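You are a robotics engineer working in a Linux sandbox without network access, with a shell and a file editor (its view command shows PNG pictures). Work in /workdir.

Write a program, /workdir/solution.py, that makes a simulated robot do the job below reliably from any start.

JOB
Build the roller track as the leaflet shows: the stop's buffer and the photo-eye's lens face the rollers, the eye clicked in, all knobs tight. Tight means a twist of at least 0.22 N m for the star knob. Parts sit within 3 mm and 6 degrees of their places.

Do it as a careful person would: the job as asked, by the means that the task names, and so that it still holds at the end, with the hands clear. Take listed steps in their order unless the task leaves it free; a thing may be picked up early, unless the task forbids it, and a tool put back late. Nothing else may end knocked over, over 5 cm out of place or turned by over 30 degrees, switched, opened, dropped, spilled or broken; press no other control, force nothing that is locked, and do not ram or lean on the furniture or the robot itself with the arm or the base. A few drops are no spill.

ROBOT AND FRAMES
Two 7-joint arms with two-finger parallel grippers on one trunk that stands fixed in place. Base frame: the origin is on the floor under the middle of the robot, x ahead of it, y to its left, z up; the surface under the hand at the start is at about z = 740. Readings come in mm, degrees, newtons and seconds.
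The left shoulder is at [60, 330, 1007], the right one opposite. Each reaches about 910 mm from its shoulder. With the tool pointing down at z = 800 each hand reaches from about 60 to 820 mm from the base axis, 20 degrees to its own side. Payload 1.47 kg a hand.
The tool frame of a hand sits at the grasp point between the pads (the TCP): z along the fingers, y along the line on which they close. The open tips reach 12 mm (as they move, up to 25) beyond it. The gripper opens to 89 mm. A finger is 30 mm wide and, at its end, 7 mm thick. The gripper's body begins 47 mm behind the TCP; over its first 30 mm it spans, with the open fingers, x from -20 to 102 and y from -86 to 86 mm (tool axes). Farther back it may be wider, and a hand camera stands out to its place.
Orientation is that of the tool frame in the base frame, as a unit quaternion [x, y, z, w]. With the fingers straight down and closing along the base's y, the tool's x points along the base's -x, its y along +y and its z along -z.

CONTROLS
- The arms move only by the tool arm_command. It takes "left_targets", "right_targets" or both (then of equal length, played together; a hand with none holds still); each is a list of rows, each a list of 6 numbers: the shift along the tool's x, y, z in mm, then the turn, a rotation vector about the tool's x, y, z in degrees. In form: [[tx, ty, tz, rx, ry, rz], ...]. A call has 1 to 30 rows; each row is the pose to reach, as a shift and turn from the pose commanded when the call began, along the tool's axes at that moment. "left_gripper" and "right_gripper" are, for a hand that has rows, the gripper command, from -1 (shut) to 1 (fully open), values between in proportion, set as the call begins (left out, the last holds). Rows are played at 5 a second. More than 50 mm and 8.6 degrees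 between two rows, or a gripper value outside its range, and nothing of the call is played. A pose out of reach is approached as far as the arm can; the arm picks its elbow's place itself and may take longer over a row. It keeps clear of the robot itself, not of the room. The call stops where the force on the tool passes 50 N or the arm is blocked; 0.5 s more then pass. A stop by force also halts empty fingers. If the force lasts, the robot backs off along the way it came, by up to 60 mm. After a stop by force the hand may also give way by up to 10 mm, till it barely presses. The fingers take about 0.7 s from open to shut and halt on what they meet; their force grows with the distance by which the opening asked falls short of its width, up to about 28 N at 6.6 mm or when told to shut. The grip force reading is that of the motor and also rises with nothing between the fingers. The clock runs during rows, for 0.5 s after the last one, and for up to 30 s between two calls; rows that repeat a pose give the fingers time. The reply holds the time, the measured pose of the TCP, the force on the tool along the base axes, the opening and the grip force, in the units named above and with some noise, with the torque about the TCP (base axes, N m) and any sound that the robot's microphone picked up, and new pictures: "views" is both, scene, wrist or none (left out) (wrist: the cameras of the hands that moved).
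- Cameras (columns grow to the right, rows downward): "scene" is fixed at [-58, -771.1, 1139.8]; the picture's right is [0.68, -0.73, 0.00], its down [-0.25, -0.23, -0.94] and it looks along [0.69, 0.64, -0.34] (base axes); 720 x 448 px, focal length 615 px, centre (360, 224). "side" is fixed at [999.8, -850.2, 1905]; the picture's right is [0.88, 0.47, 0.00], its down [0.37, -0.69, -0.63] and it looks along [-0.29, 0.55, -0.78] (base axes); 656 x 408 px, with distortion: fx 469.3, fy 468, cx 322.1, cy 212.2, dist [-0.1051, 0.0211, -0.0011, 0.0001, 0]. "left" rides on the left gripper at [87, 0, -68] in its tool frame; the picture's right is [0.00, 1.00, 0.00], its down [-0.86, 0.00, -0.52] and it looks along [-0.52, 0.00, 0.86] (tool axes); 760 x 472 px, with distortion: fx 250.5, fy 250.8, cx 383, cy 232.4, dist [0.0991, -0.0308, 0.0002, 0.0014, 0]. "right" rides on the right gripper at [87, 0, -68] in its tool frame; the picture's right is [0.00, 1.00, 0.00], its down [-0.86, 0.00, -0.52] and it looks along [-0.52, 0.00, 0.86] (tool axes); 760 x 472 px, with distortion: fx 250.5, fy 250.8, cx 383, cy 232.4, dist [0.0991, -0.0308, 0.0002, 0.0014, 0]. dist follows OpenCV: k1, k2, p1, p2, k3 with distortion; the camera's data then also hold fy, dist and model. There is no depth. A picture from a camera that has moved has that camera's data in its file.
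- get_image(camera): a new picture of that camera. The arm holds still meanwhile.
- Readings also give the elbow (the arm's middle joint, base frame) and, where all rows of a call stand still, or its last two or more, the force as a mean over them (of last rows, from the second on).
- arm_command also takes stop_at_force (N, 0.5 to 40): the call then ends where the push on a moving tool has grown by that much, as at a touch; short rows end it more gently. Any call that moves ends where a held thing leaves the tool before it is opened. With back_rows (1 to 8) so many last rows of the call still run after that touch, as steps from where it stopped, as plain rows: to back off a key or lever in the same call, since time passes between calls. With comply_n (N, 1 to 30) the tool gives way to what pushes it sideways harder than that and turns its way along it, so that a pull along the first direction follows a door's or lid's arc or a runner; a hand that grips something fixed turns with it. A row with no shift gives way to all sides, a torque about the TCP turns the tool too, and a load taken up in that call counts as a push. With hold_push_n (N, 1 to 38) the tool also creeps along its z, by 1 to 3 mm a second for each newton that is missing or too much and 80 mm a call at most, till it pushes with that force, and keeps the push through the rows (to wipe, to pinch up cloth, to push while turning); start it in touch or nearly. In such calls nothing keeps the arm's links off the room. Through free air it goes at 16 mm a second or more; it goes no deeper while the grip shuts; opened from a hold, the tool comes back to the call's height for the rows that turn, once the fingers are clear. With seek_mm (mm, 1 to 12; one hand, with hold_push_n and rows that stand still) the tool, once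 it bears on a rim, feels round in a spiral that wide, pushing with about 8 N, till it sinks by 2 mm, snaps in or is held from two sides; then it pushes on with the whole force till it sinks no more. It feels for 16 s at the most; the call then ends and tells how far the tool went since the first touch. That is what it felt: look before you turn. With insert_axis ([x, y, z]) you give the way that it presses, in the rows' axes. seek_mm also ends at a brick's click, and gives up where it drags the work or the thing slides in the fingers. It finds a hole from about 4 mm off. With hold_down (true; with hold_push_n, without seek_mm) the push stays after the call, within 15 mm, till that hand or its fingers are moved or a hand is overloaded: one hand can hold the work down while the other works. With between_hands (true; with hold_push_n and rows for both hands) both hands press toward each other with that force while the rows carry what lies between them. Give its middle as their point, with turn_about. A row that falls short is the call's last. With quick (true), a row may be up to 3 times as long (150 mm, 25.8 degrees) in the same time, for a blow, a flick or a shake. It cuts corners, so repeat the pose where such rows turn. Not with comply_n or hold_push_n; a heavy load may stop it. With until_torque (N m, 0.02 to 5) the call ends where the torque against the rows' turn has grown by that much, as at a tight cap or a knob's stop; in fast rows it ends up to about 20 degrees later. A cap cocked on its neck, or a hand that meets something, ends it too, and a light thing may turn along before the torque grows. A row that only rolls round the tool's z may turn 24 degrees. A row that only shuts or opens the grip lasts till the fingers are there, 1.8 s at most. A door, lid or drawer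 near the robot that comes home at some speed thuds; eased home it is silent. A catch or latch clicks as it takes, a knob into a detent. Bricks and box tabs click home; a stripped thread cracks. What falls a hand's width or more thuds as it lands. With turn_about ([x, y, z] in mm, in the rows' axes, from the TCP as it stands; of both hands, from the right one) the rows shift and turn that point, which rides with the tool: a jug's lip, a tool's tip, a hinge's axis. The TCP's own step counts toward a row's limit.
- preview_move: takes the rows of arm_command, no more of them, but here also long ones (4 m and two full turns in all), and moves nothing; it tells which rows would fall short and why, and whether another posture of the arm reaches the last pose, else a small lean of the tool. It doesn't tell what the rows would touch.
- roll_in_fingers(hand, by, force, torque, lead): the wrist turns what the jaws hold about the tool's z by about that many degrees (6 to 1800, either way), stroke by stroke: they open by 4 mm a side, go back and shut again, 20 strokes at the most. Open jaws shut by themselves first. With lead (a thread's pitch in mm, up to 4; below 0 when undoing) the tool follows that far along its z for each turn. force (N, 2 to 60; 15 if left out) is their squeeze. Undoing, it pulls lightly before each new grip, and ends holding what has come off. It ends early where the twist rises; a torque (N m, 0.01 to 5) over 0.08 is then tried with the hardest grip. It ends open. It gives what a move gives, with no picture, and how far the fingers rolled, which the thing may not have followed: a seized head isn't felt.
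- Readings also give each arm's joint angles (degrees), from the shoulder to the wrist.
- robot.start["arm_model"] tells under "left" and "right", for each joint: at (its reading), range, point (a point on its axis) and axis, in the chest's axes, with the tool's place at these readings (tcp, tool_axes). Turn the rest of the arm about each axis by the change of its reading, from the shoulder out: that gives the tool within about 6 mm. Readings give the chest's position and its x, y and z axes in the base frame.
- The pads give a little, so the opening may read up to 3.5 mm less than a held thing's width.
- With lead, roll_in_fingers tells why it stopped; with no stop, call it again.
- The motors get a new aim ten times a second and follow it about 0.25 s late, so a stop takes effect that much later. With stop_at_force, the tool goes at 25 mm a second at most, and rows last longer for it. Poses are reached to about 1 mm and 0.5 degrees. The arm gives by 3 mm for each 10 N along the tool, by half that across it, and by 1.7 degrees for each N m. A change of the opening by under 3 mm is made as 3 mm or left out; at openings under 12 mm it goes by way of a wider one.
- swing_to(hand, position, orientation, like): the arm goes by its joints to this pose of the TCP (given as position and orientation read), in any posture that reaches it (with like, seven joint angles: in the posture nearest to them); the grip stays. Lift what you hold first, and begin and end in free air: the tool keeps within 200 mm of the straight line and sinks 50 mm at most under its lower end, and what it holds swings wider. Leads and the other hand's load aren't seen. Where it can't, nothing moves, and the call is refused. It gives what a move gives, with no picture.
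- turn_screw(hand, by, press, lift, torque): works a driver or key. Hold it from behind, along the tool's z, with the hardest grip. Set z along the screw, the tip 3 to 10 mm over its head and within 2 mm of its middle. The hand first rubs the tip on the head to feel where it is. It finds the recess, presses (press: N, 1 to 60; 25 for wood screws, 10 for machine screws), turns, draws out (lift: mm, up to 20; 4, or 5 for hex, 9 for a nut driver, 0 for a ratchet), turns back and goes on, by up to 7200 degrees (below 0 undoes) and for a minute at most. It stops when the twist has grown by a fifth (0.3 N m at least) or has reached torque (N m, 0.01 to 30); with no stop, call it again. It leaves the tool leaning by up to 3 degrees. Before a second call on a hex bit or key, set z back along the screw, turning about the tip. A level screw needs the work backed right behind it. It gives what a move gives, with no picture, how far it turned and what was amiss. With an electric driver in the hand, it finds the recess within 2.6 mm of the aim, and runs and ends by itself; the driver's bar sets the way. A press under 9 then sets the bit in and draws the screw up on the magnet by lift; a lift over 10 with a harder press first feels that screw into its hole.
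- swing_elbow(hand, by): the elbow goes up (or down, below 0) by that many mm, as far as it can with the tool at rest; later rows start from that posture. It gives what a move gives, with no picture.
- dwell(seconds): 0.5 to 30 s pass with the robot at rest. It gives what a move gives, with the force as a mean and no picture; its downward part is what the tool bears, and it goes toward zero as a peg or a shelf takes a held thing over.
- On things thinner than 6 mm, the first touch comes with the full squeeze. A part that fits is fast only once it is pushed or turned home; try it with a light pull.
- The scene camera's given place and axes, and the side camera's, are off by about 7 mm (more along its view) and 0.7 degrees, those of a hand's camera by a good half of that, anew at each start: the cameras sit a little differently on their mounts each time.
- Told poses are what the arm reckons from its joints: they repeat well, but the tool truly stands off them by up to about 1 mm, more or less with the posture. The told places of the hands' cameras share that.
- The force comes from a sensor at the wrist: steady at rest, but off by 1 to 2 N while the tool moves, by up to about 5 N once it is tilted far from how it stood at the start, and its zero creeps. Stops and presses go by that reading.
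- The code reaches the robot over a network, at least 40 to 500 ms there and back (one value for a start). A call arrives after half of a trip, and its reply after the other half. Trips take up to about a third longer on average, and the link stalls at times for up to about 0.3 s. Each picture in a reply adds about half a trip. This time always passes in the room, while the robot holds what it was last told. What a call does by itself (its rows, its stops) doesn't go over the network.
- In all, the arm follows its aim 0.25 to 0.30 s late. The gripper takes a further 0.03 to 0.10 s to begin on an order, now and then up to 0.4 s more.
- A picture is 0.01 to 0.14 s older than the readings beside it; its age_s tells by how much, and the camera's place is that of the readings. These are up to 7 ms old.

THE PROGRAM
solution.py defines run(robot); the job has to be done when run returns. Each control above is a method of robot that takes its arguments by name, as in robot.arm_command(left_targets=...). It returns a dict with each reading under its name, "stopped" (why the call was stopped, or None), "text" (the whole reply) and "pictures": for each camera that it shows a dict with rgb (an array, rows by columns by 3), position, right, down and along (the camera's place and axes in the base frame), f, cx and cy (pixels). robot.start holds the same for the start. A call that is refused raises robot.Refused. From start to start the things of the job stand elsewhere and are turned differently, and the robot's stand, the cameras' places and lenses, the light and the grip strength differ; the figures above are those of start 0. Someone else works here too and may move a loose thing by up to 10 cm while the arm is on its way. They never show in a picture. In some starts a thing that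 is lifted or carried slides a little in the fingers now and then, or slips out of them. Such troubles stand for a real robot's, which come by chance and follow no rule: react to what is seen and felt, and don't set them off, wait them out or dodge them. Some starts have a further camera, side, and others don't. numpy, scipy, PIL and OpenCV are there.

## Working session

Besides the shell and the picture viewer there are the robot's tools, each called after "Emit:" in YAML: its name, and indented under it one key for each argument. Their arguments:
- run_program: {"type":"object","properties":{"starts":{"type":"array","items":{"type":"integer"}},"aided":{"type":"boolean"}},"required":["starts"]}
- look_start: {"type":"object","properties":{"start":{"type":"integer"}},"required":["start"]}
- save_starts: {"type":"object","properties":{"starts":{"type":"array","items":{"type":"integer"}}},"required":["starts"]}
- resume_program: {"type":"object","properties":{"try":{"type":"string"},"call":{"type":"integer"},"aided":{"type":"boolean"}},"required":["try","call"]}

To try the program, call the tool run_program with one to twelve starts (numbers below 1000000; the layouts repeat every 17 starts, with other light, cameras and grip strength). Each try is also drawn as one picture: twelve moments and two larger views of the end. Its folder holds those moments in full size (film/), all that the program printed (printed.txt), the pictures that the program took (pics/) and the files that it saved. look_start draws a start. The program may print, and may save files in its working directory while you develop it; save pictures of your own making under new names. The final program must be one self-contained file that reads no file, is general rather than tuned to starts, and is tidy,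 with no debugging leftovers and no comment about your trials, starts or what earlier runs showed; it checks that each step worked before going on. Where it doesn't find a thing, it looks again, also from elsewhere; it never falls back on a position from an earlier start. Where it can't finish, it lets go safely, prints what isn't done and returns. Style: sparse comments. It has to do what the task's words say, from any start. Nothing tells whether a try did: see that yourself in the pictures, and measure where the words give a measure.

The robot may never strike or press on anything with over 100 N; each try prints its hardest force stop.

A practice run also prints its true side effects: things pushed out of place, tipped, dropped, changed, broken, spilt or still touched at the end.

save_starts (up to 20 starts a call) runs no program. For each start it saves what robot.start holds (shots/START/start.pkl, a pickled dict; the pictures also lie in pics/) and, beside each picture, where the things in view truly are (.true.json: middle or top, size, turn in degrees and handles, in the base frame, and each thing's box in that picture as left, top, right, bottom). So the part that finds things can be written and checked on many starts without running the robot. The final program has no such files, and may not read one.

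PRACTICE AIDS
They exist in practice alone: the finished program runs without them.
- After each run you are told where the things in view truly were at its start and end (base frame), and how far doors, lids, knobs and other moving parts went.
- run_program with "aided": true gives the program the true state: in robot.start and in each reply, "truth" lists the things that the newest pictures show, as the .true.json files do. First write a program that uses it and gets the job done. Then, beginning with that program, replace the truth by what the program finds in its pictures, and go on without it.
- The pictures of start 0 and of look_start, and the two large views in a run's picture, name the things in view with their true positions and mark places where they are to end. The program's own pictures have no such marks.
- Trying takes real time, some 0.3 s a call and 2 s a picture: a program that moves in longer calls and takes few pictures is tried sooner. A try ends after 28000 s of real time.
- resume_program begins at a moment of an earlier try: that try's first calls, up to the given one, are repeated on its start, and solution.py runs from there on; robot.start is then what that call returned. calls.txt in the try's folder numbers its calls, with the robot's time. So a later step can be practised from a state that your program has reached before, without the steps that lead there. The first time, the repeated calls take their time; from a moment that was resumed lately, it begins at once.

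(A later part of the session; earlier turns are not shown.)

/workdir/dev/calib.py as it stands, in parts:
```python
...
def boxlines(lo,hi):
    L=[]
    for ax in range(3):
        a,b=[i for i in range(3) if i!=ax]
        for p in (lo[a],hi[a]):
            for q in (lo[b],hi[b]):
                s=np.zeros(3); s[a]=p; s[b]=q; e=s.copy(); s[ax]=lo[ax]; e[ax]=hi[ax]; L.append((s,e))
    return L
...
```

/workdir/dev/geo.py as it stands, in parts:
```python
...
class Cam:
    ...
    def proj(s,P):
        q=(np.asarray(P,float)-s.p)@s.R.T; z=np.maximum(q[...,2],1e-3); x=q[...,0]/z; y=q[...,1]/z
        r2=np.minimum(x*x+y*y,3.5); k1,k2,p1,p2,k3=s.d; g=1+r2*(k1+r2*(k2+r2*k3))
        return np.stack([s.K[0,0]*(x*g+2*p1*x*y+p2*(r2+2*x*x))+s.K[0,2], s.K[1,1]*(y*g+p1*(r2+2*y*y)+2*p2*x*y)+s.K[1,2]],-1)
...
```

Emit:
run_program:
  starts: [18,19,20,21,24,30]
  aided: true

```text
start 18: the program ran to its end; ended at 35 s after 23 calls; force stops 0; side effects: none; picture: runs/005_start18/film.png
truly, at the start (base frame, mm): track frame middle [564.0, 64.0, 802.0], turned -87.0 degrees; steel roller middle [550.0, 411.0, 770.0], turned -11.0 degrees; rubber roller middle [748.0, 419.0, 762.0], turned -68.0 degrees; steel roller middle [432.0, 434.0, 770.0], turned -11.0 degrees; steel roller middle [609.0, 400.0, 770.0], turned -11.0 degrees; steel roller middle [491.0, 423.0, 770.0], turned -11.0 degrees; end stop middle [385.0, 101.0, 773.0], turned 9.0 degrees; guide rail middle [500.0, -164.0, 749.0], turned 3.0 degrees; spacer middle [685.0, -315.0, 756.0], turned 62.0 degrees; spacer middle [696.0, -200.0, 756.0], turned -4.0 degrees; guide rail middle [519.0, -251.0, 749.0], turned 13.0 degrees; spacer middle [343.0, -243.0, 756.0], turned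 59.0 degrees; spacer middle [428.0, -408.0, 756.0], turned 118.0 degrees; photo-eye middle [422.0, -336.0, 750.0], turned 7.0 degrees; star knob middle [426.0, -468.0, 755.0], turned 91.0 degrees; star knob middle [624.0, -359.0, 755.0], turned 81.0 degrees
truly, at the end (base frame, mm): track frame middle [564.0, 64.0, 802.0], turned -87.0 degrees; steel roller middle [550.0, 411.0, 770.0], turned -11.0 degrees; rubber roller middle [748.0, 419.0, 762.0], turned -68.0 degrees; steel roller middle [432.0, 434.0, 770.0], turned -11.0 degrees; steel roller middle [609.0, 400.0, 770.0], turned -11.0 degrees; steel roller middle [491.0, 423.0, 770.0], turned -11.0 degrees; end stop middle [385.0, 101.0, 773.0], turned 9.0 degrees; guide rail middle [500.0, -164.0, 749.0], turned 3.0 degrees; spacer middle [685.0, -315.0, 756.0], turned 62.0 degrees; spacer middle [696.0, -200.0, 756.0], turned -4.0 degrees; guide rail middle [519.0, -251.0, 749.0], turned 13.0 degrees; spacer middle [343.0, -243.0, 756.0], turned 59.0 degrees; spacer middle [428.0, -408.0, 756.0], turned 118.0 degrees; photo-eye middle [422.0, -336.0, 750.0], turned 7.0 degrees; star knob middle [426.0, -468.0, 755.0], turned 91.0 degrees; star knob middle [624.0, -359.0, 755.0], turned 81.0 degrees
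 [430. 280. 985.] err [ 0.4  0.3 -0.3] [ 0.13 -0.1   0.06] F [0.3, 0.2, 0.2] T [-0.04, 0.04, 0.0] w 88.8 0.0 t 1.8  
[49.2, -24.4, -36.4, 132.9, -15.5, 67.9, -143.6]
 r [ 430. -280.  985.] err [-0.6 -0.3  0. ] [0.13 0.1  0.18] F [0.0, -0.1, 0.0] T [0.01, 0.0, 0.01] w 88.8 0.1 t 1.8  
[70.4, -34.7, -52.5, 131.9, -28.0, 73.1, -132.9]
shot 0 left
shot 1 right
 l [660. 400. 985.] err [0.7 0.2 0. ] [0.   0.   0.02] F [0.0, -0.3, 0.2] T [0.04, 0.0, -0.01] w 88.8 0.0 t 4.0  
[25.5, 33.8, -46.1, 77.6, 24.1, 78.6, -170.4]
 r [ 660. -380.  985.] err [-0.3 -0.4  0.1] [ 0.    0.   -0.07] F [-0.4, 0.0, -0.2] T [-0.01, -0.07, 0.01] w 88.8 0.1 t 4.0  
[134.5, -39.9, -118.4, 77.9, -34.7, 82.0, -140.2]
shot 2 left
shot 3 right
 l [590. 480. 985.] err [ 0.4 -0.5  0.5] [ 0.16 -0.    0.08] F [0.4, 0.3, 0.1] T [-0.05, 0.06, 0.0] w 88.8 0.1 t 6.7  
[35.9, 28.0, -64.4, 93.9, 25.9, 74.7, -122.9]
 r [ 590. -480.  985.] err [-0.3  0.  -0.4] [ 0.   -0.16 -0.  ] F [-0.2, 0.2, 0.0] T [-0.03, -0.02, 0.0] w 88.8 0.1 t 6.7  
[118.8, -23.1, -125.2, 94.7, -19.6, 72.4, -92.7]
shot 4 left
shot 5 right
 r [541. -66. 950.] err [-0.5  0.4  0.4] [ 0.08 -0.08  0.16] F [-0.1, -0.4, -0.1] T [0.06, 0.0, 0.0] w 88.8 0.0 t 9.7  
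[159.6, -26.6, -120.9, 98.9, -24.4, 68.4, -44.8]
shot 6 right
 r [511.   4. 950.] err [0.2 0.  0.8] [0.23 0.   0.11] F [-0.2, -0.1, 0.0] T [0.01, -0.04, 0.0] w 88.8 0.0 t 13.0  
[167.1, -31.9, -117.7, 95.0, -29.4, 71.3, 55.5]
shot 7 right
 r [481.   4. 950.] err [-0.2  0.1  0.8] [ 0.34 -0.34  0.11] F [-0.4, -0.1, 0.0] T [0.01, -0.07, 0.0] w 88.8 0.1 t 18.5  
[155.3, -55.3, -88.3, 98.9, -55.6, 86.0, -106.4]
shot 8 right
 r [ 430. -420.  985.] err [-0.9 -0.5 -0.2] [ 0.14 -0.29  0.12] F [0.0, -0.1, 0.1] T [0.02, 0.0, 0.0] w 88.8 0.0 t 21.5  
[79.2, -69.2, -60.6, 126.9, -55.5, 98.5, -105.7]
 l [541. 194. 950.] err [ 0.3 -0.5 -0.2] [ 0.32 -0.    0.  ] F [0.2, 0.3, 0.2] T [-0.05, 0.04, -0.01] w 88.8 0.1 t 23.7  
[81.4, 18.8, -72.0, 111.1, 19.6, 64.4, -88.5]
shot 9 left
 l [511. 124. 950.] err [ 0.5 -1.2  0. ] [0.23 0.11 0.11] F [0.3, -0.1, 0.3] T [0.02, 0.05, -0.01] w 88.8 0.1 t 27.0  
[97.6, 36.7, -87.8, 110.1, 38.5, 72.8, -2.9]
shot 10 left
 l [481. 124. 950.] err [-0.1 -0.1  0.5] [0.   0.11 0.11] F [0.1, 0.1, 0.0] T [-0.03, 0.01, 0.0] w 88.8 0.0 t 32.5  
[90.0, 2.1, -64.5, 118.7, 2.2, 60.5, -155.5]
shot 11 left
 l [430. 420. 985.] err [-0.3 -0.2  0.3] [ 0.04 -0.11  0.13] F [0.1, 0.2, 0.2] T [-0.03, 0.02, -0.01] w 88.8 0.1 t 34.9  
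[54.9, -36.8, -56.5, 130.3, -31.3, 74.6, -126.4]

start 19: the program ran to its end; ended at 35 s after 23 calls; force stops 0; side effects: none; picture: runs/005_start19/film.png
truly, at the start (base frame, mm): track frame middle [509.0, -55.0, 802.0], turned -87.0 degrees; steel roller middle [591.0, 312.0, 770.0], turned -4.0 degrees; rubber roller middle [808.0, 249.0, 762.0], turned -93.0 degrees; steel roller middle [397.0, 322.0, 759.0], turned 179.0 degrees; steel roller middle [651.0, 309.0, 770.0], turned -4.0 degrees; steel roller middle [532.0, 316.0, 770.0], turned -4.0 degrees; end stop middle [341.0, 22.0, 773.0], turned 178.0 degrees; guide rail middle [506.0, -288.0, 749.0], turned 1.0 degrees; spacer middle [742.0, -524.0, 756.0], turned 49.0 degrees; spacer middle [338.0, -219.0, 756.0], turned 75.0 degrees; guide rail middle [502.0, -356.0, 749.0], turned 4.0 degrees; spacer middle [719.0, -371.0, 756.0], turned 160.0 degrees; spacer middle [642.0, -486.0, 756.0], turned -7.0 degrees; photo-eye middle [665.0, -571.0, 750.0], turned 83.0 degrees; star knob middle [428.0, -467.0, 755.0], turned 14.0 degrees; star knob middle [791.0, -361.0, 755.0], turned 166.0 degrees
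truly, at the end (base frame, mm): track frame middle [509.0, -55.0, 802.0], turned -87.0 degrees; steel roller middle [591.0, 312.0, 770.0], turned -4.0 degrees; rubber roller middle [808.0, 249.0, 762.0], turned -93.0 degrees; steel roller middle [397.0, 322.0, 759.0], turned 179.0 degrees; steel roller middle [651.0, 309.0, 770.0], turned -4.0 degrees; steel roller middle [532.0, 316.0, 770.0], turned -4.0 degrees; end stop middle [341.0, 22.0, 773.0], turned 178.0 degrees; guide rail middle [506.0, -288.0, 749.0], turned 1.0 degrees; spacer middle [742.0, -524.0, 756.0], turned 49.0 degrees; spacer middle [338.0, -219.0, 756.0], turned 75.0 degrees; guide rail middle [502.0, -356.0, 749.0], turned 4.0 degrees; spacer middle [719.0, -371.0, 756.0], turned 160.0 degrees; spacer middle [642.0, -486.0, 756.0], turned -7.0 degrees; photo-eye middle [665.0, -571.0, 750.0], turned 83.0 degrees; star knob middle [428.0, -467.0, 755.0], turned 14.0 degrees; star knob middle [791.0, -361.0, 755.0], turned 166.0 degrees
0.2] T [0.03, 0.02, 0.0] w 88.9 0.0 t 2.3  
[17.3, -19.4, -8.7, 133.3, -3.2, 65.9, -154.6]
 r [ 430. -280.  985.] err [-0.1 -0.3 -0.4] [ 0.    0.   -0.06] F [0.1, -0.1, 0.1] T [0.02, 0.03, 0.0] w 88.9 0.1 t 2.3  
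[-68.2, -46.6, 59.1, 130.5, 39.2, 80.7, 168.2]
shot 0 left
shot 1 right
 l [660. 400. 985.] err [-0.3  0.6  0.3] [-0.19 -0.17 -0.09] F [0.2, 0.0, 0.3] T [0.0, 0.02, 0.0] w 88.9 0.1 t 4.8  
[5.4, 27.0, -16.4, 79.0, 7.9, 75.0, -161.4]
 r [ 660. -380.  985.] err [ 0.  -0.6 -0.1] [ 0.09 -0.14 -0.07] F [0.0, -0.2, 0.1] T [0.03, 0.0, 0.0] w 88.9 0.0 t 4.8  
[-139.4, -49.5, 103.7, 76.6, 47.8, 88.6, 174.8]
shot 2 left
shot 3 right
 l [590. 480. 985.] err [ 46.5 -52.8   0.3] [ -0.    -0.17 -39.84] F [0.1, -0.1, -0.2] T [0.02, 0.02, 0.0] w 88.9 0.0 t 6.7  
[6.5, 23.0, -20.4, 85.2, 8.4, 73.1, -144.6]
 r [ 590. -480.  985.] err [54.5 79.1 -0.5] [ 0.08  0.08 50.74] F [0.0, -0.1, 0.1] T [0.01, 0.0, 0.0] w 88.9 0.0 t 6.7  
[-143.4, -82.6, 62.9, 78.0, 87.9, 118.0, 175.5]
shot 4 left
shot 5 right
 r [ 486. -185.  950.] err [-135.9 -111.5   -0.3] [ 0.    0.   50.85] F [0.1, 0.0, 0.2] T [0.0, 0.03, 0.0] w 88.9 0.0 t 9.4  
[-94.7, -104.3, 48.7, 142.3, 64.1, 125.8, 159.1]
shot 6 right
 r [ 456. -115.  950.] err [-126.1 -175.9    0.3] [  0.27   0.14 117.07] F [0.3, 0.1, 0.2] T [-0.02, 0.04, 0.0] w 88.9 0.0 t 11.1  
[-104.1, -115.8, 40.6, 143.1, 63.6, 139.4, 175.4]
shot 7 right
 r [ 426. -115.  950.] err [ -82.3 -202.6    0.2] [  0.55   0.27 117.07] F [-0.3, 0.1, 0.3] T [-0.03, -0.05, 0.0] w 88.9 0.0 t 16.7  
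[-71.9, -72.5, 52.8, 146.9, 49.2, 94.0, 16.8]
shot 8 right
 r [ 430. -420.  985.] err [183.4 244.1  -0.5] [  0.18   0.08 117.09] F [-0.3, -0.3, 0.0] T [0.03, -0.02, 0.0] w 88.9 0.1 t 19.2  
[-112.3, -65.6, 81.0, 83.2, 66.4, 101.2, 83.2]
 l [486.  75. 950.] err [-189.5  108.2   -0.4] [ -0.08  -0.25 -39.95] F [0.1, 0.0, -0.1] T [0.0, 0.01, 0.0] w 88.9 0.2 t 22.2  
[29.0, -38.8, 2.5, 153.4, 1.7, 65.2, -99.7]
shot 9 left
 l [456.   5. 950.] err [-226.7  143.9   -0.5] [  0.12  -0.35 -40.24] F [0.0, 0.2, -0.2] T [-0.02, 0.0, 0.0] w 88.9 0.1 t 25.7  
[14.5, -52.5, 27.2, 156.6, 22.1, 73.5, -14.8]
shot 10 left
 l [426.   5. 950.] err [-219.9  163.2   -0.3] [ -0.23  -0.12 -40.13] F [-0.1, 0.1, -0.2] T [-0.01, -0.02, 0.0] w 88.9 0.1 t 31.4  
[62.1, -56.0, -11.8, 161.1, -10.0, 74.4, -162.0]
shot 11 left
 l [430. 420. 985.] err [44.8 64.   0.4] [  0.11   0.04 -39.77] F [-0.3, 0.1, -0.4] T [-0.01, -0.04, 0.01] w 88.9 0.1 t 34.7  
[72.2, -42.8, -73.6, 117.4, -41.5, 80.4, -167.3]

start 20: the program ran to its end; ended at 32 s after 23 calls; force stops 0; side effects: none; picture: runs/005_start20/film.png
truly, at the start (base frame, mm): track frame middle [694.0, 10.0, 802.0], turned -91.0 degrees; steel roller middle [625.0, 325.0, 770.0], turned 0.0 degrees; rubber roller middle [814.0, 358.0, 759.0], turned 172.0 degrees; steel roller middle [505.0, 325.0, 770.0], turned 0.0 degrees; steel roller middle [685.0, 325.0, 770.0], turned 0.0 degrees; steel roller middle [565.0, 325.0, 770.0], turned 0.0 degrees; end stop middle [536.0, 77.0, 773.0], turned 0.0 degrees; guide rail middle [624.0, -239.0, 749.0], turned 1.0 degrees; spacer middle [518.0, -74.0, 756.0], turned 107.0 degrees; spacer middle [817.0, -229.0, 756.0], turned 24.0 degrees; guide rail middle [696.0,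 -316.0, 749.0], turned 2.0 degrees; spacer middle [634.0, -477.0, 756.0], turned -115.0 degrees; spacer middle [519.0, -461.0, 756.0], turned 41.0 degrees; photo-eye middle [501.0, -339.0, 750.0], turned 66.0 degrees; star knob middle [440.0, -119.0, 755.0], turned 43.0 degrees; star knob middle [811.0, -425.0, 755.0], turned -21.0 degrees
truly, at the end (base frame, mm): track frame middle [694.0, 10.0, 802.0], turned -91.0 degrees; steel roller middle [625.0, 325.0, 770.0], turned 0.0 degrees; rubber roller middle [814.0, 358.0, 759.0], turned 172.0 degrees; steel roller middle [505.0, 325.0, 770.0], turned 0.0 degrees; steel roller middle [685.0, 325.0, 770.0], turned 0.0 degrees; steel roller middle [565.0, 325.0, 770.0], turned 0.0 degrees; end stop middle [536.0, 77.0, 773.0], turned 0.0 degrees; guide rail middle [624.0, -239.0, 749.0], turned 1.0 degrees; spacer middle [518.0, -74.0, 756.0], turned 107.0 degrees; spacer middle [817.0, -229.0, 756.0], turned 24.0 degrees; guide rail middle [696.0, -316.0, 749.0], turned 2.0 degrees; spacer middle [634.0, -477.0, 756.0], turned -115.0 degrees; spacer middle [519.0, -461.0, 756.0], turned 41.0 degrees; photo-eye middle [501.0, -339.0, 750.0], turned 66.0 degrees; star knob middle [440.0, -119.0, 755.0], turned 43.0 degrees; star knob middle [811.0, -425.0, 755.0], turned -21.0 degrees
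[-0.02, -0.03, 0.01] w 88.8 0.1 t 1.9  
[17.0, -19.7, -8.6, 133.6, -2.9, 65.7, -155.1]
 r [ 430. -280.  985.] err [-0.1 -0.2 -0.1] [-0.26 -0.2  -0.06] F [-0.1, -0.1, 0.1] T [0.02, 0.01, -0.01] w 88.8 0.1 t 1.9  
[-65.2, -43.6, 57.9, 131.0, 36.5, 78.3, 170.7]
shot 0 left
shot 1 right
 l [660. 400. 985.] err [-0.1  0.3 -0.1] [ 0.14 -0.08  0.02] F [0.1, 0.1, 0.6] T [0.0, 0.0, -0.02] w 88.8 0.1 t 4.3  
[5.5, 27.1, -16.4, 78.8, 7.5, 75.2, -161.1]
 r [ 660. -380.  985.] err [ 0.4  0.  -0.2] [ 0.    0.   -0.07] F [-0.2, 0.1, 0.2] T [-0.02, -0.03, 0.0] w 88.8 0.0 t 4.3  
[-139.5, -49.5, 104.0, 76.4, 47.5, 88.6, 174.8]
shot 2 left
shot 3 right
 l [590. 480. 985.] err [ 46.8 -53.7  -0.2] [ -0.08  -0.08 -39.95] F [0.0, -0.1, 0.1] T [0.01, 0.0, 0.0] w 88.8 0.2 t 5.8  
[6.6, 23.1, -20.3, 85.1, 8.2, 73.2, -144.5]
 r [ 590. -480.  985.] err [54.  78.9 -0.8] [-0.17  0.17 50.95] F [0.2, 0.5, 0.2] T [-0.07, 0.03, 0.0] w 88.8 0.2 t 5.8  
[-143.1, -82.6, 63.1, 78.3, 87.4, 117.7, 175.2]
shot 4 left
shot 5 right
 r [ 600. -120.  950.] err [-207.2  -67.8    3.2] [-0.    0.34 51.46] F [-0.1, 0.2, 0.4] T [-0.03, -0.01, -0.01] w 88.8 0.1 t 8.5  
[-101.0, -115.8, 40.1, 129.2, 79.9, 144.0, 175.2]
shot 6 right
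 r [590. -50. 950.] err [-196.7 -138.2    4.2] [  0.3    0.3  140.85] F [0.0, 0.2, 0.2] T [-0.03, 0.01, -0.01] w 88.8 0.1 t 9.5  
[-101.2, -115.5, 40.1, 129.0, 79.7, 144.1, 175.6]
shot 7 right
 r [611. -50. 950.] err [-235.1 -125.1    4.1] [  0.6    0.45 140.99] F [-0.1, 0.2, 0.1] T [-0.02, -0.02, 0.0] w 88.8 0.0 t 15.0  
[-69.0, -82.8, 59.1, 133.6, 62.1, 106.7, 10.2]
shot 8 right
 r [ 430. -420.  985.] err [246.1 384.2  -5.5] [  0.59   0.28 148.96] F [-0.4, 0.6, 0.3] T [-0.07, -0.05, 0.0] w 88.8 0.0 t 17.8  
[-142.8, -70.3, 87.7, 22.1, 84.5, 109.5, 84.9]
 l [600. 140. 950.] err [-174.8   19.8    0.2] [  0.08  -0.08 -39.95] F [0.0, 0.1, 0.1] T [-0.02, -0.01, 0.0] w 88.8 0.0 t 20.2  
[27.5, -11.6, -2.4, 132.2, -0.7, 59.4, -104.4]
shot 9 left
 l [590.  70. 950.] err [-217.    42.7    0.2] [  0.12   0.12 -39.99] F [0.0, 0.0, 0.0] T [0.0, -0.01, 0.0] w 88.8 0.1 t 23.6  
[21.5, -16.1, 12.6, 136.0, 3.8, 60.0, -8.4]
shot 10 left
 l [611.  70. 950.] err [-222.1   29.2    0. ] [  0.    -0.12 -39.77] F [0.0, -0.2, 0.3] T [0.03, 0.0, 0.0] w 88.8 0.0 t 29.2  
[79.7, -16.0, -41.8, 132.1, -12.3, 60.5, -174.6]
shot 11 left
 l [430. 420. 985.] err [45.4 64.3 -0.5] [ -0.11  -0.04 -40.11] F [0.0, 0.1, 0.1] T [-0.02, -0.01, 0.0] w 88.8 0.1 t 32.1  
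[72.9, -44.0, -73.8, 117.1, -42.3, 81.1, -167.1]

start 21: the program ran to its end; ended at 43 s after 23 calls; force stops 0; side effects: none; picture: runs/005_start21/film.png
truly, at the start (base frame, mm): track frame middle [634.0, 138.0, 802.0], turned -95.0 degrees; steel roller middle [563.0, 492.0, 770.0], turned -1.0 degrees; rubber roller middle [683.0, 489.0, 770.0], turned -1.0 degrees; steel roller middle [443.0, 495.0, 770.0], turned -1.0 degrees; steel roller middle [386.0, 507.0, 759.0], turned 175.0 degrees; steel roller middle [503.0, 493.0, 770.0], turned -1.0 degrees; end stop middle [431.0, 164.0, 773.0], turned -11.0 degrees; guide rail middle [570.0, -99.0, 749.0], turned 3.0 degrees; spacer middle [412.0, -26.0, 756.0], turned -72.0 degrees; spacer middle [560.0, -374.0, 756.0], turned -170.0 degrees; guide rail middle [524.0, -190.0, 749.0], turned -7.0 degrees; spacer middle [759.0, -77.0, 756.0], turned 59.0 degrees; spacer middle [552.0, -332.0, 756.0], turned -134.0 degrees; photo-eye middle [719.0, -160.0, 750.0], turned -132.0 degrees; star knob middle [625.0, -277.0, 755.0], turned -4.0 degrees; star knob middle [442.0, -315.0, 755.0], turned 66.0 degrees
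truly, at the end (base frame, mm): track frame middle [634.0, 138.0, 802.0], turned -95.0 degrees; steel roller middle [563.0, 492.0, 770.0], turned -1.0 degrees; rubber roller middle [683.0, 489.0, 770.0], turned -1.0 degrees; steel roller middle [443.0, 495.0, 770.0], turned -1.0 degrees; steel roller middle [386.0, 507.0, 759.0], turned 175.0 degrees; steel roller middle [503.0, 493.0, 770.0], turned -1.0 degrees; end stop middle [431.0, 164.0, 773.0], turned -11.0 degrees; guide rail middle [570.0, -99.0, 749.0], turned 3.0 degrees; spacer middle [412.0, -26.0, 756.0], turned -72.0 degrees; spacer middle [560.0, -374.0, 756.0], turned -170.0 degrees; guide rail middle [524.0, -190.0, 749.0], turned -7.0 degrees; spacer middle [759.0, -77.0, 756.0], turned 59.0 degrees; spacer middle [552.0, -332.0, 756.0], turned -134.0 degrees; photo-eye middle [719.0, -160.0, 750.0], turned -132.0 degrees; star knob middle [625.0, -277.0, 755.0], turned -4.0 degrees; star knob middle [442.0, -315.0, 755.0], turned 66.0 degrees
5.] err [ 0.2 -0.1 -0.1] [ 0.14 -0.21 -0.05] F [0.0, -0.1, 0.0] T [0.0, -0.01, 0.0] w 88.9 0.0 t 2.0  
[71.9, -35.7, -53.3, 131.8, -29.3, 73.6, -131.6]
 r [ 430. -280.  985.] err [-0.2 -0.1 -0.6] [ 0.23 -0.03  0.07] F [0.2, -0.1, -0.2] T [0.01, 0.04, 0.0] w 88.9 0.1 t 2.0  
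[15.9, -19.5, -7.5, 133.5, -2.6, 65.8, -155.2]
shot 0 left
shot 1 right
 l [660. 400. 985.] err [ 0.1 -0.5  0.2] [0.   0.   0.02] F [0.1, 0.1, 0.1] T [-0.02, 0.01, 0.0] w 88.9 0.2 t 5.4  
[133.1, -40.6, -118.2, 77.0, -35.3, 82.6, -137.0]
 r [ 660. -380.  985.] err [-0.2 -0.2  0.2] [ 0.2  -0.16 -0.07] F [-0.3, -0.2, 0.2] T [0.03, -0.04, 0.02] w 88.9 0.1 t 5.4  
[5.8, 26.4, -14.3, 79.6, 6.8, 74.8, -163.7]
shot 2 left
shot 3 right
 l [590. 480. 985.] err [ 0.1 -0.5  0.1] [ 0.08 -0.08  0.  ] F [-0.1, -0.1, 0.2] T [0.02, -0.02, 0.0] w 88.9 0.1 t 9.3  
[118.3, -23.5, -124.3, 94.5, -20.3, 72.7, -92.1]
 r [ 590. -480.  985.] err [ 0.1 -0.3 -0.6] [ 0.08 -0.08 -0.16] F [-0.1, -0.5, 0.0] T [0.06, -0.01, 0.0] w 88.9 0.0 t 9.3  
[6.1, 16.4, -25.4, 95.0, 7.5, 70.3, -110.8]
shot 4 left
shot 5 right
 r [600.   8. 950.] err [-0.4  0.  -0.3] [ 0.08 -0.08 -0.16] F [0.1, -0.2, -0.2] T [0.02, 0.0, 0.01] w 88.9 0.0 t 13.6  
[37.6, 34.9, -8.3, 71.5, 5.0, 73.8, -60.5]
shot 6 right
 r [581.  78. 950.] err [-0.3 -0.4 -0.1] [ 0.23 -0.11  0.11] F [-0.2, -0.3, 0.2] T [0.03, -0.03, 0.01] w 88.9 0.1 t 17.9  
[50.6, 43.2, -22.4, 60.2, 15.6, 79.0, 30.9]
shot 7 right
 r [551.  78. 950.] err [ 0.  -0.1  0.4] [ 0.11 -0.11  0.  ] F [0.1, -0.1, -0.2] T [0.01, 0.01, 0.0] w 88.9 0.0 t 24.1  
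[35.5, 35.2, 6.3, 70.9, -3.8, 73.9, -138.3]
shot 8 right
 r [ 430. -420.  985.] err [-0.6 -0.8 -0.4] [ 0.25  0.03 -0.13] F [-0.5, 0.5, 0.1] T [-0.08, -0.09, 0.01] w 88.9 0.1 t 28.2  
[5.3, -18.7, -17.4, 132.0, -5.7, 66.0, -148.7]
 l [600. 268. 950.] err [ 0.  -0.9  0.5] [ 0.16 -0.    0.  ] F [-0.4, 0.5, 0.2] T [-0.07, -0.08, 0.01] w 88.9 0.0 t 30.3  
[137.7, -24.8, -122.1, 100.2, -22.7, 67.7, -68.0]
shot 9 left
 l [581. 198. 950.] err [ 0.1 -0.7  0. ] [-0.11  0.    0.11] F [-0.3, 0.3, 0.2] T [-0.05, -0.05, 0.0] w 88.9 0.1 t 34.3  
[152.8, -19.1, -132.8, 102.3, -15.2, 65.2, 24.9]
shot 10 left
 l [551. 198. 950.] err [ 0.1 -0.8  0.2] [-0.23 -0.11  0.11] F [-0.3, 0.0, -0.3] T [0.01, -0.06, 0.0] w 88.9 0.1 t 40.5  
[125.8, -33.7, -97.1, 108.0, -35.5, 71.0, -139.6]
shot 11 left
 l [430. 420. 985.] err [0.2 0.  0.1] [-0.11 -0.04 -0.12] F [-0.3, -0.2, 0.1] T [0.01, -0.06, 0.0] w 88.9 0.1 t 43.3  
[60.7, -42.3, -59.6, 129.5, -36.2, 78.0, -122.3]

start 24: the program ran to its end; ended at 35 s after 23 calls; force stops 0; side effects: none; picture: runs/005_start24/film.png
truly, at the start (base frame, mm): track frame middle [625.0, -21.0, 802.0], turned -88.0 degrees; steel roller middle [561.0, 337.0, 770.0], turned 5.0 degrees; rubber roller middle [681.0, 347.0, 770.0], turned 5.0 degrees; steel roller middle [442.0, 327.0, 770.0], turned 5.0 degrees; steel roller middle [772.0, 344.0, 759.0], turned -5.0 degrees; steel roller middle [502.0, 332.0, 770.0], turned 5.0 degrees; end stop middle [434.0, 74.0, 773.0], turned 11.0 degrees; guide rail middle [557.0, -257.0, 749.0], turned 0.0 degrees; spacer middle [408.0, -397.0, 756.0], turned -73.0 degrees; spacer middle [558.0, -396.0, 756.0], turned 45.0 degrees; guide rail middle [570.0, -299.0, 749.0], turned 0.0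 degrees; spacer middle [590.0, -558.0, 756.0], turned -54.0 degrees; spacer middle [759.0, -295.0, 756.0], turned -127.0 degrees; photo-eye middle [835.0, -204.0, 750.0], turned -68.0 degrees; star knob middle [466.0, -390.0, 755.0], turned 115.0 degrees; star knob middle [458.0, -461.0, 755.0], turned -143.0 degrees
truly, at the end (base frame, mm): track frame middle [625.0, -21.0, 802.0], turned -88.0 degrees; steel roller middle [561.0, 337.0, 770.0], turned 5.0 degrees; rubber roller middle [681.0, 347.0, 770.0], turned 5.0 degrees; steel roller middle [442.0, 327.0, 770.0], turned 5.0 degrees; steel roller middle [772.0, 344.0, 759.0], turned -5.0 degrees; steel roller middle [502.0, 332.0, 770.0], turned 5.0 degrees; end stop middle [434.0, 74.0, 773.0], turned 11.0 degrees; guide rail middle [557.0, -257.0, 749.0], turned 0.0 degrees; spacer middle [408.0, -397.0, 756.0], turned -73.0 degrees; spacer middle [558.0, -396.0, 756.0], turned 45.0 degrees; guide rail middle [570.0, -299.0, 749.0], turned 0.0 degrees; spacer middle [590.0, -558.0, 756.0], turned -54.0 degrees; spacer middle [759.0, -295.0, 756.0], turned -127.0 degrees; photo-eye middle [835.0, -204.0, 750.0], turned -68.0 degrees; star knob middle [466.0, -390.0, 755.0], turned 115.0 degrees; star knob middle [458.0, -461.0, 755.0], turned -143.0 degrees
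 l [430. 280. 985.] err [-0.1  0.7 -0.8] [ 0.    0.   -0.18] F [0.1, 0.1, 0.1] T [-0.02, 0.02, 0.0] w 88.7 0.0 t 2.2  
[24.0, -19.9, -14.7, 133.4, -5.4, 66.0, -152.8]
 r [ 430. -280.  985.] err [-0.2 -0.1 -0.4] [-0.45  0.06 -0.06] F [-0.1, 0.2, 0.1] T [-0.04, -0.02, 0.01] w 88.7 0.1 t 2.2  
[55.8, -26.6, -41.7, 132.7, -19.0, 69.0, -140.6]
shot 0 left
shot 1 right
 l [660. 400. 985.] err [ 1.   0.  -0.9] [-0.12  0.44  0.02] F [0.0, 0.0, -0.6] T [0.01, 0.01, 0.01] w 88.7 0.0 t 4.3  
[9.9, 28.5, -22.7, 77.9, 11.0, 76.2, -163.0]
 r [ 660. -380.  985.] err [ 0.1  0.1 -0.5] [0.02 0.11 0.18] F [-0.2, 0.5, 0.4] T [-0.06, -0.03, 0.01] w 88.7 0.0 t 4.3  
[30.2, 34.9, -50.5, 78.2, 26.8, 79.3, -175.3]
shot 2 left
shot 3 right
 l [590. 480. 985.] err [ 0.2 -0.3 -0.9] [-0.16  0.    0.16] F [0.1, 0.0, -0.1] T [-0.01, 0.01, -0.01] w 88.7 0.1 t 7.1  
[15.0, 18.1, -36.0, 94.9, 11.3, 70.8, -113.3]
 r [ 590. -480.  985.] err [-0.6  0.   0.4] [ 0.   -0.16 -0.  ] F [0.1, 0.5, 0.2] T [-0.08, 0.01, -0.01] w 88.7 0.2 t 7.1  
[38.5, 30.8, -69.2, 94.0, 29.6, 75.9, -125.5]
shot 4 left
shot 5 right
 r [ 600. -151.  950.] err [-0.4  0.  -0.7] [-0.24 -0.08  0.08] F [0.1, 0.1, 0.1] T [-0.01, 0.02, 0.0] w 88.7 0.0 t 9.7  
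[68.6, 36.6, -66.2, 92.7, 34.4, 73.8, -93.5]
shot 6 right
 r [572. -81. 950.] err [-0.4  0.  -0.3] [-0.34 -0.   -0.23] F [-0.1, 0.0, 0.4] T [0.0, -0.01, -0.01] w 88.7 0.0 t 13.0  
[80.8, 48.2, -79.5, 90.9, 47.6, 81.6, -2.6]
shot 7 right
 r [542. -81. 950.] err [-0.2  0.1 -0.1] [0.   0.23 0.  ] F [0.1, 0.2, 0.2] T [-0.02, 0.01, 0.0] w 88.7 0.1 t 18.4  
[72.4, 22.2, -52.4, 100.7, 19.1, 66.7, -165.7]
shot 8 right
 r [ 430. -420.  985.] err [-0.6 -0.2  0.3] [-0.11  0.04  0.01] F [0.2, 0.1, 0.2] T [-0.01, 0.04, 0.0] w 88.7 0.0 t 20.9  
[52.6, -34.9, -55.3, 130.4, -29.4, 73.6, -128.1]
 l [600. 109. 950.] err [-0.4 -0.7 -0.5] [0. 0. 0.] F [-0.1, 0.1, -0.1] T [-0.01, -0.01, 0.0] w 88.7 0.0 t 23.5  
[39.9, 24.2, -21.8, 89.8, 9.5, 67.9, -73.7]
shot 9 left
 l [572.  39. 950.] err [-0.3  0.3  0. ] [-0.   -0.23  0.  ] F [-0.3, 0.1, 0.1] T [-0.02, -0.05, 0.0] w 88.7 0.1 t 26.8  
[56.1, 27.2, -33.5, 88.2, 15.6, 69.1, 20.0]
shot 10 left
 l [542.  39. 950.] err [-0.1 -0.2 -0.5] [-0.23  0.11 -0.11] F [0.2, 0.3, 0.2] T [-0.04, 0.03, -0.02] w 88.7 0.0 t 32.2  
[37.2, 18.7, -7.1, 95.9, 2.7, 65.5, -150.8]
shot 11 left
 l [430. 420. 985.] err [-0.3  0.1 -0.2] [-0.04  0.11 -0.12] F [-0.3, 0.3, 0.1] T [-0.05, -0.04, 0.0] w 88.7 0.1 t 34.9  
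[18.5, -20.4, -28.8, 131.8, -10.5, 66.7, -144.6]

start 30: the program ran to its end; ended at 40 s after 23 calls; force stops 0; side effects: none; picture: runs/005_start30/film.png
truly, at the start (base frame, mm): track frame middle [640.0, 131.0, 802.0], turned -91.0 degrees; steel roller middle [561.0, 455.0, 770.0], turned -4.0 degrees; rubber roller middle [761.0, 381.0, 762.0], turned 76.0 degrees; steel roller middle [441.0, 463.0, 770.0], turned -4.0 degrees; steel roller middle [621.0, 451.0, 770.0], turned -4.0 degrees; steel roller middle [809.0, 488.0, 759.0], turned 150.0 degrees; end stop middle [427.0, 142.0, 773.0], turned 3.0 degrees; guide rail middle [631.0, -86.0, 749.0], turned 3.0 degrees; spacer middle [678.0, -249.0, 756.0], turned -76.0 degrees; spacer middle [608.0, -385.0, 756.0], turned -96.0 degrees; guide rail middle [570.0, -174.0, 749.0], turned -15.0 degrees; spacer middle [405.0, -228.0, 756.0], turned 124.0 degrees; spacer middle [780.0, -190.0, 756.0], turned -61.0 degrees; photo-eye middle [686.0, -440.0, 750.0], turned 46.0 degrees; star knob middle [430.0, -49.0, 755.0], turned 74.0 degrees; star knob middle [735.0, -261.0, 755.0], turned 166.0 degrees
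truly, at the end (base frame, mm): track frame middle [640.0, 131.0, 802.0], turned -91.0 degrees; steel roller middle [561.0, 455.0, 770.0], turned -4.0 degrees; rubber roller middle [761.0, 381.0, 762.0], turned 76.0 degrees; steel roller middle [441.0, 463.0, 770.0], turned -4.0 degrees; steel roller middle [621.0, 451.0, 770.0], turned -4.0 degrees; steel roller middle [809.0, 488.0, 759.0], turned 150.0 degrees; end stop middle [427.0, 142.0, 773.0], turned 3.0 degrees; guide rail middle [631.0, -86.0, 749.0], turned 3.0 degrees; spacer middle [678.0, -249.0, 756.0], turned -76.0 degrees; spacer middle [608.0, -385.0, 756.0], turned -96.0 degrees; guide rail middle [570.0, -174.0, 749.0], turned -15.0 degrees; spacer middle [405.0, -228.0, 756.0], turned 124.0 degrees; spacer middle [780.0, -190.0, 756.0], turned -61.0 degrees; photo-eye middle [686.0, -440.0, 750.0], turned 46.0 degrees; star knob middle [430.0, -49.0, 755.0], turned 74.0 degrees; star knob middle [735.0, -261.0, 755.0], turned 166.0 degrees
0. 985.] err [0.  0.5 0.4] [ 0.01 -0.11 -0.05] F [0.1, -0.3, 0.1] T [0.03, 0.01, -0.02] w 88.8 0.1 t 1.9  
[49.5, -24.7, -36.8, 132.9, -15.7, 68.0, -143.6]
 r [ 430. -280.  985.] err [-0.1 -0.5  0.3] [ 0.36  0.07 -0.17] F [0.2, -0.8, 0.7] T [0.11, 0.02, 0.0] w 88.8 0.0 t 1.9  
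[71.1, -35.1, -53.0, 131.7, -28.3, 73.3, -132.3]
shot 0 left
shot 1 right
 l [660. 400. 985.] err [ 0.3 -0.2  0.9] [-0.3 -0.2 -0.2] F [0.1, 0.1, 0.2] T [-0.01, 0.01, 0.0] w 88.8 0.0 t 5.1  
[26.8, 34.4, -48.5, 77.7, 25.9, 79.0, -171.6]
 r [ 660. -380.  985.] err [-0.1 -1.4  0.4] [-0.11  0.02 -0.07] F [-0.5, -0.5, 0.2] T [0.08, -0.06, 0.0] w 88.8 0.1 t 5.1  
[134.7, -39.9, -118.7, 77.6, -34.7, 82.3, -140.3]
shot 2 left
shot 3 right
 l [590. 480. 985.] err [-0.3  0.3 -0.2] [-0.08  0.08  0.16] F [0.0, 0.0, -0.1] T [0.0, 0.0, 0.0] w 88.8 0.0 t 8.7  
[35.6, 28.1, -64.3, 93.9, 26.0, 74.8, -123.0]
 r [ 590. -480.  985.] err [-1.2 -0.6 -0.3] [-0.08 -0.08 -0.16] F [0.1, -0.2, 0.2] T [0.04, 0.01, 0.0] w 88.8 0.1 t 8.7  
[119.3, -22.5, -126.3, 95.0, -19.0, 72.1, -92.9]
shot 4 left
shot 5 right
 r [600.   1. 950.] err [ 0.9 -1.1  0.6] [-0.24 -0.08 -0.08] F [-0.2, -0.5, 0.4] T [0.07, -0.02, 0.0] w 88.8 0.1 t 12.8  
[175.4, -49.5, -117.5, 70.3, -42.9, 83.7, -37.4]
shot 6 right
 r [587.  71. 950.] err [ 10.1 -46.1   1.5] [ 0.12 -0.24 55.79] F [0.1, -0.9, 0.3] T [0.14, 0.02, 0.0] w 88.8 0.0 t 15.8  
[175.3, -69.2, -88.3, 64.2, -71.8, 100.0, 5.7]
shot 7 right
 r [557.  71. 950.] err [ 23.2 -70.6   0.8] [ 0.48 -0.24 55.54] F [0.4, -0.6, 0.2] T [0.09, 0.05, -0.01] w 88.8 0.1 t 22.5  
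[168.2, -75.0, -78.3, 74.3, -78.1, 104.6, -169.9]
shot 8 right
 r [ 430. -420.  985.] err [228.1 331.1 -26.2] [ 0.03 -0.28 86.26] F [-0.2, -1.3, 0.5] T [0.2, -0.03, 0.0] w 88.8 0.2 t 24.6  
[166.9, -79.5, -70.9, 62.2, -89.3, 111.5, -175.3]
 l [600. 261. 950.] err [-0.2  0.1  0.4] [0.   0.16 0.16] F [0.1, 0.3, 0.2] T [-0.04, 0.02, 0.0] w 88.8 0.1 t 26.7  
[60.4, 28.6, -64.3, 99.6, 27.4, 69.5, -101.1]
shot 9 left
 l [587. 191. 950.] err [ 0.5 -0.4  0.1] [-0.   -0.11  0.  ] F [0.1, 0.1, 0.0] T [-0.01, 0.03, 0.0] w 88.8 0.0 t 30.5  
[74.7, 42.2, -79.6, 98.0, 42.7, 77.0, -12.9]
shot 10 left
 l [557. 191. 950.] err [-0.1  0.1 -0.1] [0.11 0.11 0.23] F [0.0, 0.0, 0.0] T [0.0, 0.01, 0.0] w 88.8 0.0 t 36.5  
[62.3, 14.8, -51.1, 107.6, 12.7, 63.7, -173.4]
shot 11 left
 l [430. 420. 985.] err [-0.6 -0.2 -0.1] [-0.25  0.03 -0.01] F [0.1, -0.2, 0.0] T [0.03, 0.0, 0.0] w 88.8 0.1 t 39.4  
[45.5, -30.0, -50.7, 130.9, -23.9, 70.9, -132.9]
```

```bash
cd /workdir; ls -l --time-style=full-iso runs/*/film.png runs/*/shots.pkl
```

```text
-rw-r--r-- 1 agent agent  1305173 1970-01-01 00:00:00.000000000 +0000 runs/002_start0/film.png
-rw-r--r-- 1 agent agent 16184274 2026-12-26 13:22:51.597310175 +0000 runs/002_start0/shots.pkl
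-rw-r--r-- 1 agent agent  1581862 1970-01-01 00:00:00.000000000 +0000 runs/003_start0/film.png
-rw-r--r-- 1 agent agent 19039398 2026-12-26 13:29:26.349324603 +0000 runs/003_start0/shots.pkl
-rw-r--r-- 1 agent agent  1576591 1970-01-01 00:00:00.000000000 +0000 runs/004_start0/film.png
-rw-r--r-- 1 agent agent 10659518 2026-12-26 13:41:42.829351521 +0000 runs/004_start0/shots.pkl
-rw-r--r-- 1 agent agent  1486372 1970-01-01 00:00:00.000000000 +0000 runs/005_start18/film.png
-rw-r--r-- 1 agent agent 12948768 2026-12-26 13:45:11.357359142 +0000 runs/005_start18/shots.pkl
-rw-r--r-- 1 agent agent  1362788 1970-01-01 00:00:00.000000000 +0000 runs/005_start19/film.png
-rw-r--r-- 1 agent agent 12948768 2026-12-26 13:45:39.729360179 +0000 runs/005_start19/shots.pkl
-rw-r--r-- 1 agent agent  1206532 1970-01-01 00:00:00.000000000 +0000 runs/005_start20/film.png
-rw-r--r-- 1 agent agent 12948768 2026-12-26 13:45:10.905359126 +0000 runs/005_start20/shots.pkl
-rw-r--r-- 1 agent agent  1455701 1970-01-01 00:00:00.000000000 +0000 runs/005_start21/film.png
-rw-r--r-- 1 agent agent 12948768 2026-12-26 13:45:48.833360512 +0000 runs/005_start21/shots.pkl
-rw-r--r-- 1 agent agent  1453927 1970-01-01 00:00:00.000000000 +0000 runs/005_start24/film.png
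-rw-r--r-- 1 agent agent 12948768 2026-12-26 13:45:12.623771713 +0000 runs/005_start24/shots.pkl
-rw-r--r-- 1 agent agent  1400233 1970-01-01 00:00:00.000000000 +0000 runs/005_start30/film.png
-rw-r--r-- 1 agent agent 12948768 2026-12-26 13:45:12.965359201 +0000 runs/005_start30/shots.pkl
```

```bash
cd /workdir/dev; python3 - <<'E'
from cal2 import *
D=pickle.load(open('D2.pkl','rb'))
def toolcam(sh,corr):
    p=dict(sh,position=[87,0,-68],right=[0,1,0],down=[-.8565,0,-.5162],along=[-.5162,0,.8565]); return Cam(p,corr)
corr=np.array([D[f'c{i}_'] for i in range(6)])
out=[]
for sh,w,x0 in ((B[0],88.7,130),(B[3],30.9,250)):
    c=toolcam(sh,corr); q=35.465-(88.7-w)/2; t=12+np.sqrt(55**2-q*q)-42.04
    z=5; im=cv2.resize((255*(sh['rgb'][...,::-1]/255.)**.6).astype(np.uint8),None,fx=z,fy=z,interpolation=cv2.INTER_CUBIC)
    for sg in(-1,1):
        for a,b in boxlines((-15,sg*w/2,t-40),(15,sg*(w/2+7),t)):
            P=a+(b-a)*np.linspace(0,1,21)[:,None]
            for u,v in (c.proj(P)+.5)*z-.5: cv2.circle(im,(int(u),int(v)),1,(0,0,255),-1)
    out.append(im[240*z:420*z,(x0+45)*z:(x0+45+150)*z])
    if w>80: out.append(im[240*z:420*z,470*z:620*z])
cv2.imwrite('../v/a.png',np.hstack(out)[::1,::1])
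E
```

```text
(no output)
```

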